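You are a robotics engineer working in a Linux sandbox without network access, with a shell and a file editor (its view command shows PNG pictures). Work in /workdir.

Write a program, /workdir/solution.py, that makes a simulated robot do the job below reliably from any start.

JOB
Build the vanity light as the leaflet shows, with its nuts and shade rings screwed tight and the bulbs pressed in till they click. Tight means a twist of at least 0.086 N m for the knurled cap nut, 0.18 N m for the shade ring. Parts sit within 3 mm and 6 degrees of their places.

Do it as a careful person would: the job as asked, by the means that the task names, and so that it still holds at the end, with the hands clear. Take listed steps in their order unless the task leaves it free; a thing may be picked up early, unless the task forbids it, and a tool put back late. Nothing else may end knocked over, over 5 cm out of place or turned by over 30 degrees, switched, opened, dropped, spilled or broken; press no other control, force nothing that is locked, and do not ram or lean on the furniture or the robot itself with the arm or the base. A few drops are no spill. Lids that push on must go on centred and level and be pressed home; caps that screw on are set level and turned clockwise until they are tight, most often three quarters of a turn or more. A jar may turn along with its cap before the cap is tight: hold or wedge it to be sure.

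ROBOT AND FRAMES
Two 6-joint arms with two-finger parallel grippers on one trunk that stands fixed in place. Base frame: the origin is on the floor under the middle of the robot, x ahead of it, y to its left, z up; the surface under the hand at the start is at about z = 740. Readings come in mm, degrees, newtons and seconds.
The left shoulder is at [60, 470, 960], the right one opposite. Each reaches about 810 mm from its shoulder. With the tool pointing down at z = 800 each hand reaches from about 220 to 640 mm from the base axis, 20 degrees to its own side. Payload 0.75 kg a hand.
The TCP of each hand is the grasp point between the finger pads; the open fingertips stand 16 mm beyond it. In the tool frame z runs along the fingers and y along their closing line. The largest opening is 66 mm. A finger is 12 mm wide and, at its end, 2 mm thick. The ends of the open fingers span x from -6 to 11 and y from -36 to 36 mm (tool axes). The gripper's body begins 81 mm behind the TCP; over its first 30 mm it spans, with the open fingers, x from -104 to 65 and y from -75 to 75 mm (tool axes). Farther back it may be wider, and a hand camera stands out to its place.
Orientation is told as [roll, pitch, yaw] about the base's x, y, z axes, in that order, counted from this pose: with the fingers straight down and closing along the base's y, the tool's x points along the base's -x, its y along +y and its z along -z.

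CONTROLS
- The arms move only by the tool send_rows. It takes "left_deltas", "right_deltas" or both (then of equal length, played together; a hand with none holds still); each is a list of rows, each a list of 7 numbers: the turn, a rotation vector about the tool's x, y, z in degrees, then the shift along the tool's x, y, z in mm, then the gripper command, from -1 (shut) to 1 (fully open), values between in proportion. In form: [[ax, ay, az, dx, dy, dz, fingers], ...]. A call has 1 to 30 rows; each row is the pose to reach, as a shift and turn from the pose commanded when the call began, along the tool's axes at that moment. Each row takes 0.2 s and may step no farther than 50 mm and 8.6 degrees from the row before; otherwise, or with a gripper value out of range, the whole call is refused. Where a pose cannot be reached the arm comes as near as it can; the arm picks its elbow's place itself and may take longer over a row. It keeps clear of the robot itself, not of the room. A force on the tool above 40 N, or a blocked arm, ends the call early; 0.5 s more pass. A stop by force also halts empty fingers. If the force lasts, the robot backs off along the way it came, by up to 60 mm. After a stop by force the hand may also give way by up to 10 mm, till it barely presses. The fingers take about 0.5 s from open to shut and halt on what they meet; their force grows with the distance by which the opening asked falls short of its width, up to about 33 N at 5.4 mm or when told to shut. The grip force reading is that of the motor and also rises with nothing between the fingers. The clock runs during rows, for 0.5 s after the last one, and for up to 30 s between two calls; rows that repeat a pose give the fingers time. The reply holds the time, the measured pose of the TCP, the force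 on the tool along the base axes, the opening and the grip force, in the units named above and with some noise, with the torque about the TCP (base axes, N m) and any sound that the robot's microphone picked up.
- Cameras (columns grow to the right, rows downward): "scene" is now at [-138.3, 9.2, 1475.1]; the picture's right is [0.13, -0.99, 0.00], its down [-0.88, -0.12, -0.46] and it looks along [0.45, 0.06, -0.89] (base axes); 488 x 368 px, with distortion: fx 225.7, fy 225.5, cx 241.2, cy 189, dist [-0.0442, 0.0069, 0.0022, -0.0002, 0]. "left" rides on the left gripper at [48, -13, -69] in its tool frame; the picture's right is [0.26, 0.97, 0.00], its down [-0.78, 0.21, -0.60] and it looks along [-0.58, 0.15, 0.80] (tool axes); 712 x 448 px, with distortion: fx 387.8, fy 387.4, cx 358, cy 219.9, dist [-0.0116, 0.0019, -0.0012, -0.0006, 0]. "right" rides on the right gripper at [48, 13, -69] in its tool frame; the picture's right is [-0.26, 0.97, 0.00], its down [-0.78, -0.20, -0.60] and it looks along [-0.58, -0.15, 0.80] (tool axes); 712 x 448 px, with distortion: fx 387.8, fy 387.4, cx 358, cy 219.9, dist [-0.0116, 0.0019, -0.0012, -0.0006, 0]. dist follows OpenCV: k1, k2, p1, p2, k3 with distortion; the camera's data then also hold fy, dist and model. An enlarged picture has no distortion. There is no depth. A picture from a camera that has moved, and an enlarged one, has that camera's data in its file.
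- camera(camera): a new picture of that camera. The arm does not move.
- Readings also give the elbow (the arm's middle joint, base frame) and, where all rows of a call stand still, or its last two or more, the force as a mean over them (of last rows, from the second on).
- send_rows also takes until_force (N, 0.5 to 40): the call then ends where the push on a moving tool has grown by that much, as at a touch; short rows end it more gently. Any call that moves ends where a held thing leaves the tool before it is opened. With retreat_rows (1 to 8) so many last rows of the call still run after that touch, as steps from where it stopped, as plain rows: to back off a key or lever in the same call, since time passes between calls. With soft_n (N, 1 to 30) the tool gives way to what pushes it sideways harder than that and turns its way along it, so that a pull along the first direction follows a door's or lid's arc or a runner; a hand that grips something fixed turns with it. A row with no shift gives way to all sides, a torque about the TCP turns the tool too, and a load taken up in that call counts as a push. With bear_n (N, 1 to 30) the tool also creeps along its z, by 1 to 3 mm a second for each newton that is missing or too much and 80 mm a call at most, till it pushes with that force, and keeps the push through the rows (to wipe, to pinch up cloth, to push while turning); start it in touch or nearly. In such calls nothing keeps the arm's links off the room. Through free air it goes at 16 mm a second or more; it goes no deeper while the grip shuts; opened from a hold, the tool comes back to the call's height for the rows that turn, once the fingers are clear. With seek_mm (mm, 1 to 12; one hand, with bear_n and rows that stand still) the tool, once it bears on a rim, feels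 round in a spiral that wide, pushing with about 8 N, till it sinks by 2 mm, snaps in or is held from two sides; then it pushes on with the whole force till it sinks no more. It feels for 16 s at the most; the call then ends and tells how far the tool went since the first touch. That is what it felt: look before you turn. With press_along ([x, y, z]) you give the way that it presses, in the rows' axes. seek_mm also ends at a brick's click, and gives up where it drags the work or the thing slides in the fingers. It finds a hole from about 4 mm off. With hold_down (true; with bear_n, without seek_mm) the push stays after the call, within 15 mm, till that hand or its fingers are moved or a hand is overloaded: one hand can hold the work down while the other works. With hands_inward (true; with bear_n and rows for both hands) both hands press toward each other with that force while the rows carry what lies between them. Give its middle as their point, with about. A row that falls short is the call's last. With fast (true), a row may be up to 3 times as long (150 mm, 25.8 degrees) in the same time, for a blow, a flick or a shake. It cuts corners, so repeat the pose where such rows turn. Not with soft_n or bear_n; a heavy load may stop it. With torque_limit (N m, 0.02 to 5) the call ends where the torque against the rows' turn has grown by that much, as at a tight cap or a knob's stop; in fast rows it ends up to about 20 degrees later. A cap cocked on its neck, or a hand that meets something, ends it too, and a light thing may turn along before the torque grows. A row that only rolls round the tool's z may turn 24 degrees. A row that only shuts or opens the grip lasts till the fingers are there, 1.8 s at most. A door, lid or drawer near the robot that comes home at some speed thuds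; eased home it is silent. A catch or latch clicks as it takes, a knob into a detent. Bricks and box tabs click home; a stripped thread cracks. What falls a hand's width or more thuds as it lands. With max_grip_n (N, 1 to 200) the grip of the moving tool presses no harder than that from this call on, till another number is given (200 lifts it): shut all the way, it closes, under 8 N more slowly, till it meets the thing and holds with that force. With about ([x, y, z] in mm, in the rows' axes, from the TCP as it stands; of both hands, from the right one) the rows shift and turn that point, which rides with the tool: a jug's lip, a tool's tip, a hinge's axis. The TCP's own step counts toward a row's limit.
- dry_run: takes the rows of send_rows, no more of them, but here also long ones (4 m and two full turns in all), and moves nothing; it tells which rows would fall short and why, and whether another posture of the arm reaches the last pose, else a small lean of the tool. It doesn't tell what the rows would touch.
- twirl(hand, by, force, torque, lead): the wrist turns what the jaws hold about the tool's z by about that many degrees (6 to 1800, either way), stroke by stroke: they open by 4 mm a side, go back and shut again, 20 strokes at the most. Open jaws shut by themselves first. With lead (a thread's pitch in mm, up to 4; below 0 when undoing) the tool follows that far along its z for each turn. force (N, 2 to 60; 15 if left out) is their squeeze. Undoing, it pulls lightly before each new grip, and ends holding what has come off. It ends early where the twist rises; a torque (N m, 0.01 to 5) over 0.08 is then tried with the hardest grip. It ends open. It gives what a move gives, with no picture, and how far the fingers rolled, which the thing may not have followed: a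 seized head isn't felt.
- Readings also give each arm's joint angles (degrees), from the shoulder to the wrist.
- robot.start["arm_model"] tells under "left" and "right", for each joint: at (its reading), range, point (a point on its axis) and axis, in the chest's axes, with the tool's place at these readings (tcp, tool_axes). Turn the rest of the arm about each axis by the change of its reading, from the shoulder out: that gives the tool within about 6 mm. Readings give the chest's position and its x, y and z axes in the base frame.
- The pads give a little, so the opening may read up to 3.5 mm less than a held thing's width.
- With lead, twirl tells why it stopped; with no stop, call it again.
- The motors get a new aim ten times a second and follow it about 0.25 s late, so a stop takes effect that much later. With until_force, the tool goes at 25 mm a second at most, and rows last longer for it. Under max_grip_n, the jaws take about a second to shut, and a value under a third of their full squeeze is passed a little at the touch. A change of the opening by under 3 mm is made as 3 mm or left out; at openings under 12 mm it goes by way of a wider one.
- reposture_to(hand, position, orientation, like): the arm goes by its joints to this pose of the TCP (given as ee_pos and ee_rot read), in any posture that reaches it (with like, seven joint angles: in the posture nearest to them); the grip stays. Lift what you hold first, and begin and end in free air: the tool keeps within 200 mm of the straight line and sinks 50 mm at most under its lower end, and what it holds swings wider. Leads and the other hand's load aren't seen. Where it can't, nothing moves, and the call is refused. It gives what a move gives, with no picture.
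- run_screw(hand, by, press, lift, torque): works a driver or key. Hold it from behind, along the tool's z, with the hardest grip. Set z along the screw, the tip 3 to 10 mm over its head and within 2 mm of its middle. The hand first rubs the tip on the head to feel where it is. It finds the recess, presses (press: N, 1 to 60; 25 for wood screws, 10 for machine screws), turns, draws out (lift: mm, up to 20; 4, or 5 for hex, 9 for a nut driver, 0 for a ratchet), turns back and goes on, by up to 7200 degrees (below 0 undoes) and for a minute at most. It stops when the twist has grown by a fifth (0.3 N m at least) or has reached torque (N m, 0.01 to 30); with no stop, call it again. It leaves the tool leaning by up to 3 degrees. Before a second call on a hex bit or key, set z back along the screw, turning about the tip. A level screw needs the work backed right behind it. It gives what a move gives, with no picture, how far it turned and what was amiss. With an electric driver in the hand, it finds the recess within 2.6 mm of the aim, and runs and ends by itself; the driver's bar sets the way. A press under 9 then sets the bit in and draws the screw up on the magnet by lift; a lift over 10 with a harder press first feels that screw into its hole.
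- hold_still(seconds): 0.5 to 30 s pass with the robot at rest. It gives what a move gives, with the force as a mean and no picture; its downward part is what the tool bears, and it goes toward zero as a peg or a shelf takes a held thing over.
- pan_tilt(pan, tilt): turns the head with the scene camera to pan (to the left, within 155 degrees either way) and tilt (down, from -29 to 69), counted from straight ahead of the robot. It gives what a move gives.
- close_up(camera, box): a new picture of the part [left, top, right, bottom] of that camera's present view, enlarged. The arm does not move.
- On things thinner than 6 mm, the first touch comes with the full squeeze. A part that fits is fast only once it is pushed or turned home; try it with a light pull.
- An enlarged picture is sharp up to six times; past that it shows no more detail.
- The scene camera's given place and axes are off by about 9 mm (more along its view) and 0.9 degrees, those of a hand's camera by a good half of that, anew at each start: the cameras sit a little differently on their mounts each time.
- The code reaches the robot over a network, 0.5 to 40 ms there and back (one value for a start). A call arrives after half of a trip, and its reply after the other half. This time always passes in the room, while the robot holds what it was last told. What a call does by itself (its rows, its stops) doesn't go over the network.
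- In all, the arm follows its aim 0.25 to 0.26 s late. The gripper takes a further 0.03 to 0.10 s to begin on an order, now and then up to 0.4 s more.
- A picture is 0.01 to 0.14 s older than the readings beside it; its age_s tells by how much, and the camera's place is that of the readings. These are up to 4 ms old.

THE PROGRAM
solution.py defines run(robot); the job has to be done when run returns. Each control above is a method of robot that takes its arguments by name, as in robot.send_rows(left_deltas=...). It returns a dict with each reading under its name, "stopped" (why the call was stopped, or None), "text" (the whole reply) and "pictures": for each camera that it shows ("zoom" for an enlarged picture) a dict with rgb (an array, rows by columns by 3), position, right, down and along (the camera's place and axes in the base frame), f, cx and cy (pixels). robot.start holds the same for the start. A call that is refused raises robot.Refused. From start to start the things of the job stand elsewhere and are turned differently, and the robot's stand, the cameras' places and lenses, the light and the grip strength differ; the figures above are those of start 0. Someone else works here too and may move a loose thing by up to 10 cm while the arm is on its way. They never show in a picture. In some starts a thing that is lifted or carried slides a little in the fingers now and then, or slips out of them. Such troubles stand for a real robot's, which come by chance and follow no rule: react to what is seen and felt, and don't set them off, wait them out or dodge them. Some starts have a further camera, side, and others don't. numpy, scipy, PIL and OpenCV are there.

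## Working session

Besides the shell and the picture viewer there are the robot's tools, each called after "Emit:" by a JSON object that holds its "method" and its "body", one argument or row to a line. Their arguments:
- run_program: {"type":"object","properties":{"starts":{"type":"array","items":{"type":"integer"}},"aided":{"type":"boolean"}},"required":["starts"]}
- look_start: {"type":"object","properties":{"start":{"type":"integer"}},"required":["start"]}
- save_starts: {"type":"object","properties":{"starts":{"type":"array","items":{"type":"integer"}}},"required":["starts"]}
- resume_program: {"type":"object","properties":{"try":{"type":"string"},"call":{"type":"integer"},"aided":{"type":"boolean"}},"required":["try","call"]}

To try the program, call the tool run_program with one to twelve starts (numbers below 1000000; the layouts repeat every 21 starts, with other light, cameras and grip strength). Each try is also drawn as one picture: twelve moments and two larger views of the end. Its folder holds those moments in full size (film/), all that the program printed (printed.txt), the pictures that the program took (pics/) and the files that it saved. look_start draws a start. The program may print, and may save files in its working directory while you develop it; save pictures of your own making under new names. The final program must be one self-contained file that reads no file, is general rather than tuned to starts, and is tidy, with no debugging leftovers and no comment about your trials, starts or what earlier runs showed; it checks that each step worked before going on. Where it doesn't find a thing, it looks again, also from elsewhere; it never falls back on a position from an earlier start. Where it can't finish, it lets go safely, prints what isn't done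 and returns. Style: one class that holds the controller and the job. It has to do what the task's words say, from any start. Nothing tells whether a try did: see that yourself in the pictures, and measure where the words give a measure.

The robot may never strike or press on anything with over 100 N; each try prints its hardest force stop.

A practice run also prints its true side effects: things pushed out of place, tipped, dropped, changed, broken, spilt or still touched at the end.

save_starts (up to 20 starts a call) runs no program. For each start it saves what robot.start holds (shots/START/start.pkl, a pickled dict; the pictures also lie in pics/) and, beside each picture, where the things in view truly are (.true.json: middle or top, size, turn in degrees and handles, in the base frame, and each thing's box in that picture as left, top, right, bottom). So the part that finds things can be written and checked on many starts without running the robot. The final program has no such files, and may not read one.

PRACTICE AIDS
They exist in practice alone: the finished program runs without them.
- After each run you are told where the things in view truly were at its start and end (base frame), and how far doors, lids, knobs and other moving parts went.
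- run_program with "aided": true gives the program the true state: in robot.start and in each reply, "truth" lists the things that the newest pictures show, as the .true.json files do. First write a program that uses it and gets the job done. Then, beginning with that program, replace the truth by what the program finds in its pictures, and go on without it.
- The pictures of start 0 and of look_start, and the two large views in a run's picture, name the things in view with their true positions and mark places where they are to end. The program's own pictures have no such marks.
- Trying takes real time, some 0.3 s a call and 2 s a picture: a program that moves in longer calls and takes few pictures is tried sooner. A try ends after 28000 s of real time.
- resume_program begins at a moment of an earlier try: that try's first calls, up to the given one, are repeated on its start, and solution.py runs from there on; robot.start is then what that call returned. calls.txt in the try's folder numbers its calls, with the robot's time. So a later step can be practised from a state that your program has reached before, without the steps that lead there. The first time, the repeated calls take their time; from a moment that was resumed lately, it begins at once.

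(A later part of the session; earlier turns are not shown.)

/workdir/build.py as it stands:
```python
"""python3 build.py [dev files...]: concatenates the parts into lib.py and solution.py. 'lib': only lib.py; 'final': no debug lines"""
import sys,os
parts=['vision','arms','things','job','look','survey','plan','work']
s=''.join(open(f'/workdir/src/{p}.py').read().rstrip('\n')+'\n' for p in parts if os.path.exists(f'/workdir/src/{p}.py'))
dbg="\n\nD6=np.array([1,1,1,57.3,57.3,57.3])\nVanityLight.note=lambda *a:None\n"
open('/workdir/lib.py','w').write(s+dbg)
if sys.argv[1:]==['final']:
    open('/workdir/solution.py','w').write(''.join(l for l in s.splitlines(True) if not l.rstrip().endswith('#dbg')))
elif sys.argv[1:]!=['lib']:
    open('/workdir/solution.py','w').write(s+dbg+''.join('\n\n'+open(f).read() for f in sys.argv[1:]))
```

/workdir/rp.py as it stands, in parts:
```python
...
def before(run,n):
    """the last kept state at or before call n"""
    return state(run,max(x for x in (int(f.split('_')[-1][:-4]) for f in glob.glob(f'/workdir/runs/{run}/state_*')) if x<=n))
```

```bash
cd /workdir; cp solution.py /tmp/before.py; cat > wrap.py <<'E'
"""wraps long source lines inside brackets; the AST must stay the same"""
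import tokenize,io,re
LIM=120
def wrap(text):
    lines=text.split('\n')
    pre='class X:\n' if re.match(r'\s*\n    ',text) and not text.lstrip().startswith(('class','# ---------------------------------------------------------------- ','import')) else ''
    toks=list(tokenize.generate_tokens(io.StringIO(pre+text).readline)); off=pre.count('\n')
    stack=[]; cands={}
    for i,t in enumerate(toks):
        ln=t.start[0]-1-off
        if t.type==tokenize.FSTRING_START: stack.append(None)
        if t.type==tokenize.FSTRING_END: stack.pop()
        if stack and None not in stack and i and toks[i-1].end[0]==t.start[0] and t.type not in (tokenize.NL,tokenize.COMMENT):
            p=toks[i-1]; pen=None
            if t.string=='for': pen=0
            elif t.string in('if','else','and','or'): pen=1.5
            elif p.string==',': pen=1
            elif t.string in '+-@*/&|' and t.start[1]>p.end[1] and toks[i+1].start[1]>t.end[1]: pen=3
            if pen is not None: cands.setdefault(ln,[]).append((len(stack)*4+pen,t.start[1],stack[-1]))
        if t.type==tokenize.OP and t.string in '([{': stack.append(t.start[1]+1)
        if t.type==tokenize.OP and t.string in ')]}': stack.pop()
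    left=[]; out=[]
    for k,l in enumerate(lines):
        if len(l)>LIM and not l.endswith('#dbg'):
            ok=[(pen-col/60,col,ind) for pen,col,ind in cands.get(k,[]) if col-1<=LIM and ind+len(l)-col<=LIM and col>ind+8]
            if ok and min(ok)[0]<8.5:
                _,col,ind=min(ok); out+=[l[:col].rstrip(),' '*ind+l[col:]]; continue
            left.append(l)
        out.append(l)
    return '\n'.join(out),left
for f in ['vision','arms','things','job','look','survey','plan','work']:
    new,left=wrap(open(f'src/{f}.py').read()); open(f'src/{f}.py','w').write(new)
    for l in left: print(f,len(l),l)
E
python3 wrap.py; python3 build.py final; python3 -c "
import ast
print(ast.dump(ast.parse(open('/tmp/before.py').read()))==ast.dump(ast.parse(open('/workdir/solution.py').read())))"; diff /tmp/before.py solution.py | grep '^>' | cut -c1-125 | head -130
```

```text
things 122     "shade": lathe([(17, 0), (30, 0), (42, 6), (51.7, 14), (58.8, 24), (61.4, 33.8), (58.5, 33.8), (55.8, 24), (48.2, 15),
things 139                   grips=holds(32, (12, 21.5), across(5, PITCHES) + across(10, PITCHES, cost=1.5) + across(7, STEEP + FLAT, (3, 13), 1.0))),
things 144                      grips=holds(20, (4, 11), [grip for pitch in (0, 10, -10, 20, -20, 28, -28) for grip in by_wall(20.9, -3, 0, 0.0, pitch)])),
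things 137                     grips=holds(20, (1, 8), by_wall(57.3, 23.7, 18, 0.0) + by_wall(55.2, 21.0, 30, 2.0) + by_wall(55.2, 22.0, 42, 6.0))),
things 135                    grips=holds(58, (38, 48.5), across(GLOBE, (0, -10, -20, -30, -37, -44, -51, -58, -65, -77, -90, -102, -114), (3, 8))
job 135             rows = {arm.name + "_deltas": np.array(self.rows_for(arm, (path + [(None, None)] * length)[first:min(first + 30, length)]))
job 124         """Commands each joint to the middle of its friction at q, where it neither creeps nor pushes, and sets the grip."""
look 123         """The best fit of a part to a view, from the likeliest of the guessed poses and their shifts by up to slack mm."""
look 129         """Measures how the part lies in the fingers. If that is not nearly as it was thought, the way has to be planned anew."""
survey 122         """Looks for the fixture from above, where it is expected and then all round, from one viewpoint after another."""
work 124         """Lifts a gasket off its peg or socket in small steps of the shoulder, while the wrist keeps it from rubbing there.
True
>     offset = np.arange(-reach, reach + 1) + np.clip((right - left) / (2 * np.maximum(2 * mid - left - right, 1e-9)),
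>                                                     -0.5, 0.5)
>                 found.append((normal_rows(view, edges, T[:3, 3]), *edge_peaks(view, edges, reach + 2),
>                               trust[edges.owner]))
>     maps = np.pad(maps, [(0, 0), *zip(before[::-1], (high - low - before)[::-1] - maps.shape[1:])],
>                   constant_values=0.25)
>     return np.radians([[-0.17, -0.25 - 2.2 * reach, -0.8, -0.2, -0.35, -0.25],
>                        [0.17, -0.35 * reach, 0.2, 0.2, 0.28, 0.25]])
> SOCKET = lathe([(0, 33.8), (16, 33.8), (16, 78), (14.2, 80), (11.8, 80), (10.4, 78.4), (10.4, 68.2), (0, 68.2)],
>                [1, 2, 5, 6], [1])
>     "nut": lathe([(0, 8), (2.6, 8), (2.6, 1.2), (3.8, 0), (8.85, 0)] + arc(8.85, 6.5, 13.5, 0, 16), [2, 3, 4, 5],
>                  range(4, 20)),
>         return np.concatenate([box_points((low[0], high[0]), (low[1], high[1]), (z, z), step)
>                                for z in (low[2], high[2])])
> THREADS = {"nut": Record(grip=(5.0, 11.0), opening=28, width=16.9, turns=2240, squeeze=15, stop=0.08, tight=0.18,
>                          step=5.0),
>            "ring": Record(grip=(6.0, 15.0), opening=55, width=44.1, turns=1100, squeeze=10, stop=0.14, tight=0.3,
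>                           step=2.5)}
>            "gasket": ((-1.4, -0.25), (-0.1, 0.65)), "shade": ((0, 0.8), (-0.1, 0.35)),
>            "ring": ((-0.8, 0.3), (0.7, 1.9)),
> MAT_SIDES, LEAFLET_SIDES, TABLE_SIDES = ((-160, 180), (-475, 475)), ((252, 420), (-222, 222)), ((-205, 330),
>                                                                                                 (-700, 700))
>         poses += [shifted(turns[k], place + UP * lifts[k])
>                   for k in (range(len(turns)) if topple else [np.argmin(lifts)])]
>         colours.append(np.median(sample(view.image, uv[keep]) if keep.any() else view.image[::8, ::8].reshape(-1, 3),
>                                  0))
>         self.slots = [Record(kind=kind, y=y, part=None, done=False, clicks=0) for kind in KINDS
>                       for y in KINDS[kind].posts]
>         return pose(arm.shoulder + e[6:9],
>                     turn(e[9:12])) @ forward((arm.q if q is None else q) + e[:6]) @ moved(pose(), e[12:])
>         self.take_readings(self.robot.reposture_to(hand=arm.name, position=aim[:3, 3].tolist(),
>                                                    orientation=angles.tolist()))
>             for joints in ([3, 4], [0, 4], [3, 4, 5], [0, 3, 4, 5], [0, 1, 3, 4, 5], [0, 2, 3, 4, 5],
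>                            [0, 1, 2, 3, 4, 5]):
>                   for score,
>                   shift in scored_shifts(blend, edges_of(blend, [(s, shifted(T, place)) for s, T in solids]), 24, 1)]
>         fit = fit_body(still, solids, max(fits, key=lambda f: f.score).T, spread_of(5, 0.5), reaches=(4, 2, 2),
>                        prior=pose())
>                 starts += [(score * share,
>                             shifted(T, on_level(view, project(view, middle) + shift, middle[2]) - middle), T)
>             fit = other if other and other.score > fit.score + 0.1 and other.count > max(least, 0.6
>                                                                                          * fit.count) else fit
>             edges, scale = edges_of(view, [(shape, T)], screens + view.screens), carry(inverse(view.T),
>                                                                                        middle)[2] / view.f[0]
>                 starts.append((merit(score, len(edges.X), T), pose(middle + view.T[:3, :2] @ shift * scale, T),
>                                pose(middle, T)))
>         fit = max(fits, key=lambda fit: merit(fit.score, fit.count, fit.T),
>                   default=Record(T=guesses[0] @ pose(shape.middle), score=0.0, count=0))
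>         colour, (low, high) = colour_of(view, shape, fit.T,
>                                         screens + view.screens), np.transpose([*COLOURS[kind], (-0.9, 9)])
>             guesses += [pose([0, slot.y, 72.5], turn(tilt * R[:, 0])) for tilt in (0.38, 0.68)
>                         for R in spins(2, np.arange(12) * math.pi / 6)]
>         fit = self.fit_part(view, slot.kind, [self.fixture @ T for T in guesses], spread_of([1.5, 1.5, 4], [4, 4, 1]),
>                             3,
>         guesses = [pose([x, y, MAT], spins(2, yaw)) for x in (430, 510) for y in range(-100, 501, 75)
>                    for yaw in (-0.06, 0, 0.06)]
>         fits = sorted(((fit, view) for fit, view in fits if fit),
>                       key=lambda pair: -pair[0].score * min(1, pair[0].count / 300) ** 0.5)
>         return min(((place - carry(self.mat, T[:3, 3])) * [1, 1, 0] for shape, T in ON_MAT if shape is PEG),
>                    key=np.linalg.norm)
>             leaning = [pose(foot + UP * z, turn(np.cross(UP, unit(aside)) * tilt))
>                        for z, tilt in ((9.5, 0.4), (4.5, 0.2))]
>         return ([(shape, self.fixture @ T) for shape, T in FIXTURE]
>                 + [(shape, self.mat @ T) for shape, T in ON_MAT if shape is STAND]
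>         free = cv2.erode(cv2.resize(free.reshape(uv.shape[:2]).astype(np.uint8), maps.shape[:0:-1]),
>                          np.ones((3, 3), np.uint8)) > 0
>         glimpses = sorted(((score, place, view) for view in grounds for score, place in self.glimpses(view, kind)),
>                           key=lambda g: -g[0])
>                 fits.append(self.fit_part(view, kind, self.rests(kind, place, 10), self.spread_at_rest(kind, place), 8,
>                                           screens))
>             if view is not fit.view and len(edges_of(view, [(SHAPES[kind], fit.T)],
>                                                      screens + view.screens).X) > 0.3 * fit.count:
>         fit.worth *= 0.8 ** sum(kind == other and np.linalg.norm(place - fit.place) < 20
>                                 for other, place in self.phantoms)
>             edges = edges_of(view, [(SHAPES[kind], T)],
>                              screens) if (abs(pixels(view, seen) / view.size - 0.5) < 0.5).all() else None
>             return scored_shifts(view, edges, slack * view.f[0] / seen[2],
>                                  1)[0][0] if edges and len(edges.X) > 12 else 0.0
>             if fit.worth > (0.5 if fit.score > 0.75 else 0.6) and novelty(fit.view, fit.T, 0,
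>                                                                           screens + fit.view.screens) > 0.5:
>             grounds = [self.open_ground(view, screens)
>                        for view in views if kinds and view.enlarged == (kinds == ["nut"])]
>                             > 0.6 * (min(SHAPES[part.kind].size, 40) + min(SHAPES[fit.kind].size, 40))
>                             for part in self.parts if not part.slot)
>             stops = [(arm, pose([x, y, z], spins(2, math.radians(-15 * arm.side)) @ DOWN))
>                      for arm, y in zip(self.arms, ys)]
>         points = [self.viewpoint(arm, carry(self.fixture, [0, y, 0]), twist) for y in (-140, 0, 140)
>                   for twist in (0, -0.6, 0.6)]
>             guesses = [moved(self.fixture, [x, y, 0, 0, 0, yaw]) for x in (-70, 0, 70) for y in (-70, 0, 70)
>                        for yaw in np.arange(-3, 4) * 0.07]
>         return [part for part in self.parts if part is not without
>                 and not any(arm.held and arm.held.part is part for arm in self.arms)]
>         able = ((q > LIMITS[0])
>                 & (q < LIMITS[1])).all((0, -1)) & (distance < REACH).all(0) & (np.ptp(q[..., 5], axis=0) < 1)
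>         shunned = sum(np.maximum(1 - abs(q[:, able] - other).max(-1) / 0.7, 0).max(0, initial=0)
>                       for other in arm.blocked)
>         cost[able] = (np.maximum(distance[0] - 530, 0) ** 2 / 400 + np.maximum(distance.max(0) - 575, 0) / 6
>                       + (lean / 28) ** 2
>                       + np.maximum(0.6 - q[:, 4], 0) * 10 + 0.7 * abs(q[:, 3]) + 0.25 * abs(q[:, 5])
>                       + np.maximum(abs(q[:, 5]) - 2.6, 0) * 10
>                                            [regrip(grip, tilt @ grip.T) for grip in grips], ground,
>                                            [spec.entry - spec.rest + 25])
>             room.append(cv2.distanceTransform((abs(ground.tight - level) < 2).astype(np.uint8), cv2.DIST_L2,
>                                               5)[cells(X[-1])] * CELL)
>             onward = np.min([option.cost for option in self.slot_options(taker, kind, own, ground)],
>                             0) + [g.cost for g in own]
>         places = [(P, self.stances(arm, kind, P, own, ground)[0].min())
>                   for P in self.resting_places(kind, [arm], ground, True)]
>         threaded = part.kind == "gasket" and (part.T[2, 3] > MAT + 25
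>                                               or np.linalg.norm(self.past_peg(part.T[:3, 3])) < 46)
>         return [regrip(grip, UPENDED[part.kind] @ grip.T)
>                 for grip in grips] if part.kind in UPENDED and part.T[2, 2] < -0.3 else grips
>         return cost + [grip.cost + 3 * part.failed.count(k) + 2 * len(part.failed)
>                        for k, grip in enumerate(grips)], poses
>         return [ring for ring in self.loose("ring")
>                 if self.cost_among(ring, later) > self.cost_among(ring, self.parts) + RELAY_COST]
>         near = [other for other in self.standing(part) if not other.slot
>                 and np.linalg.norm(other.T[:3, 3] - part.T[:3, 3]) < 220]
>         return [one for one in near
>                 if self.cost_among(part, [other for other in self.parts if other is not one]) < now - 25]
>         return [bulb for bulb in self.loose("bulb") if not bulb.failed
>                 and -28 < self.past_mat(carry(bulb.T, UP * GLOBE))[0] < 8]
>             T = pose(point, spins(2, bearing) @ spins(1, -lean)
>                      @ DOWN) @ pose([0, 0, -FINGERTIP]) @ moved(pose(), arm.error[12:])
>         held.part.T = pose([*P[:2, 3], MAT],
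>                            swing(P[:3, 2], UP) @ P[:3, :3]) if goal[2, 2] > 0.8 else pose([*P[:2, 3], goal[2, 3]], goal)
>         part.T = pose([0, slot.y, getattr(KINDS[slot.kind], "seat" if slot.kind == "gasket" else "rest")],
>                       spun if slot.kind == "bar" else None)
>             self.follow((arm, [(None, None)] * 3), free=False, bear_n=4, seek_mm=3,
>                         press_along=(-self.tool(arm)[2, :3]).tolist())
```

```bash
cd /workdir; ls; wc -l src/*.py solution.py; cat build.py
```

```text
G.pkl
__pycache__
alltruth.pkl
an1.py
an10.py
an11.py
an12.py
an13.py
an14.py
an15.py
an15b.py
an16.py
an17.py
an18.py
an19.py
an2.py
an20.py
an21.py
an22.py
an23.py
an24.py
an25.py
an26.py
an3.py
an30.py
an31.py
an32.py
an33.py
an4.py
an40.py
an41.py
an42.py
an5.py
an50.py
an51.py
an6.py
an60.py
an61.py
an7.py
an70.py
an71.py
an8.py
an9.py
br1.py
br2.py
build.py
ck.py
cl.py
d1.py
d2.py
d3.py
dev.py
e1.py
e9.py
ed1.py
ed2.py
ed3.py
ed4.py
ed5.py
ed6.py
ed7.py
ed8.py
exp1.py
exp2.py
exp3.py
exp4.py
exp5.py
exp6.py
exp7.py
exp8.py
far.py
ff.py
fingers.pkl
fric.pkl
fx.py
g1.py
g2.py
g3.py
g5.py
g6.py
g7.py
g8.py
gp.py
gs.py
harness.py
iv.py
iv2.py
kin.py
lf.py
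lf2.py
lg.py
lib.py
m1.png
m2.png
m3.png
mk.sh
mock.py
models.py
mont.py
mt1.py
mt2.py
mt3.py
mt4.py
n1.py
n2.py
n3.py
n4.py
n5.py
n6.py
nt.sh
nuts.pkl
old
p1.py
pics
pl1.py
pl2.py
poses.pkl
poses2.pkl
pr1.py
pr2.py
pr3.py
rp.py
runs
shots
solution.py
sr.py
src
st.py
start0
sub.py
sv.py
sv2.py
sv3.py
sv4.py
sv5.py
sv6.py
sv7.py
t1.py
t2.py
t3.py
t9.py
tq.py
tr.py
truths.py
tw.py
v1.py
v2.py
v3.py
v4.py
v5.py
v6.py
v7.py
wrap.py
   112 src/arms.py
   291 src/job.py
   170 src/look.py
   225 src/plan.py
   276 src/survey.py
   214 src/things.py
   397 src/vision.py
   476 src/work.py
  2133 solution.py
  4294 total
"""python3 build.py [dev files...]: concatenates the parts into lib.py and solution.py. 'lib': only lib.py; 'final': no debug lines"""
import sys,os
parts=['vision','arms','things','job','look','survey','plan','work']
s=''.join(open(f'/workdir/src/{p}.py').read().rstrip('\n')+'\n' for p in parts if os.path.exists(f'/workdir/src/{p}.py'))
dbg="\n\nD6=np.array([1,1,1,57.3,57.3,57.3])\nVanityLight.note=lambda *a:None\n"
open('/workdir/lib.py','w').write(s+dbg)
if sys.argv[1:]==['final']:
    open('/workdir/solution.py','w').write(''.join(l for l in s.splitlines(True) if not l.rstrip().endswith('#dbg')))
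elif sys.argv[1:]!=['lib']:
    open('/workdir/solution.py','w').write(s+dbg+''.join('\n\n'+open(f).read() for f in sys.argv[1:]))
```

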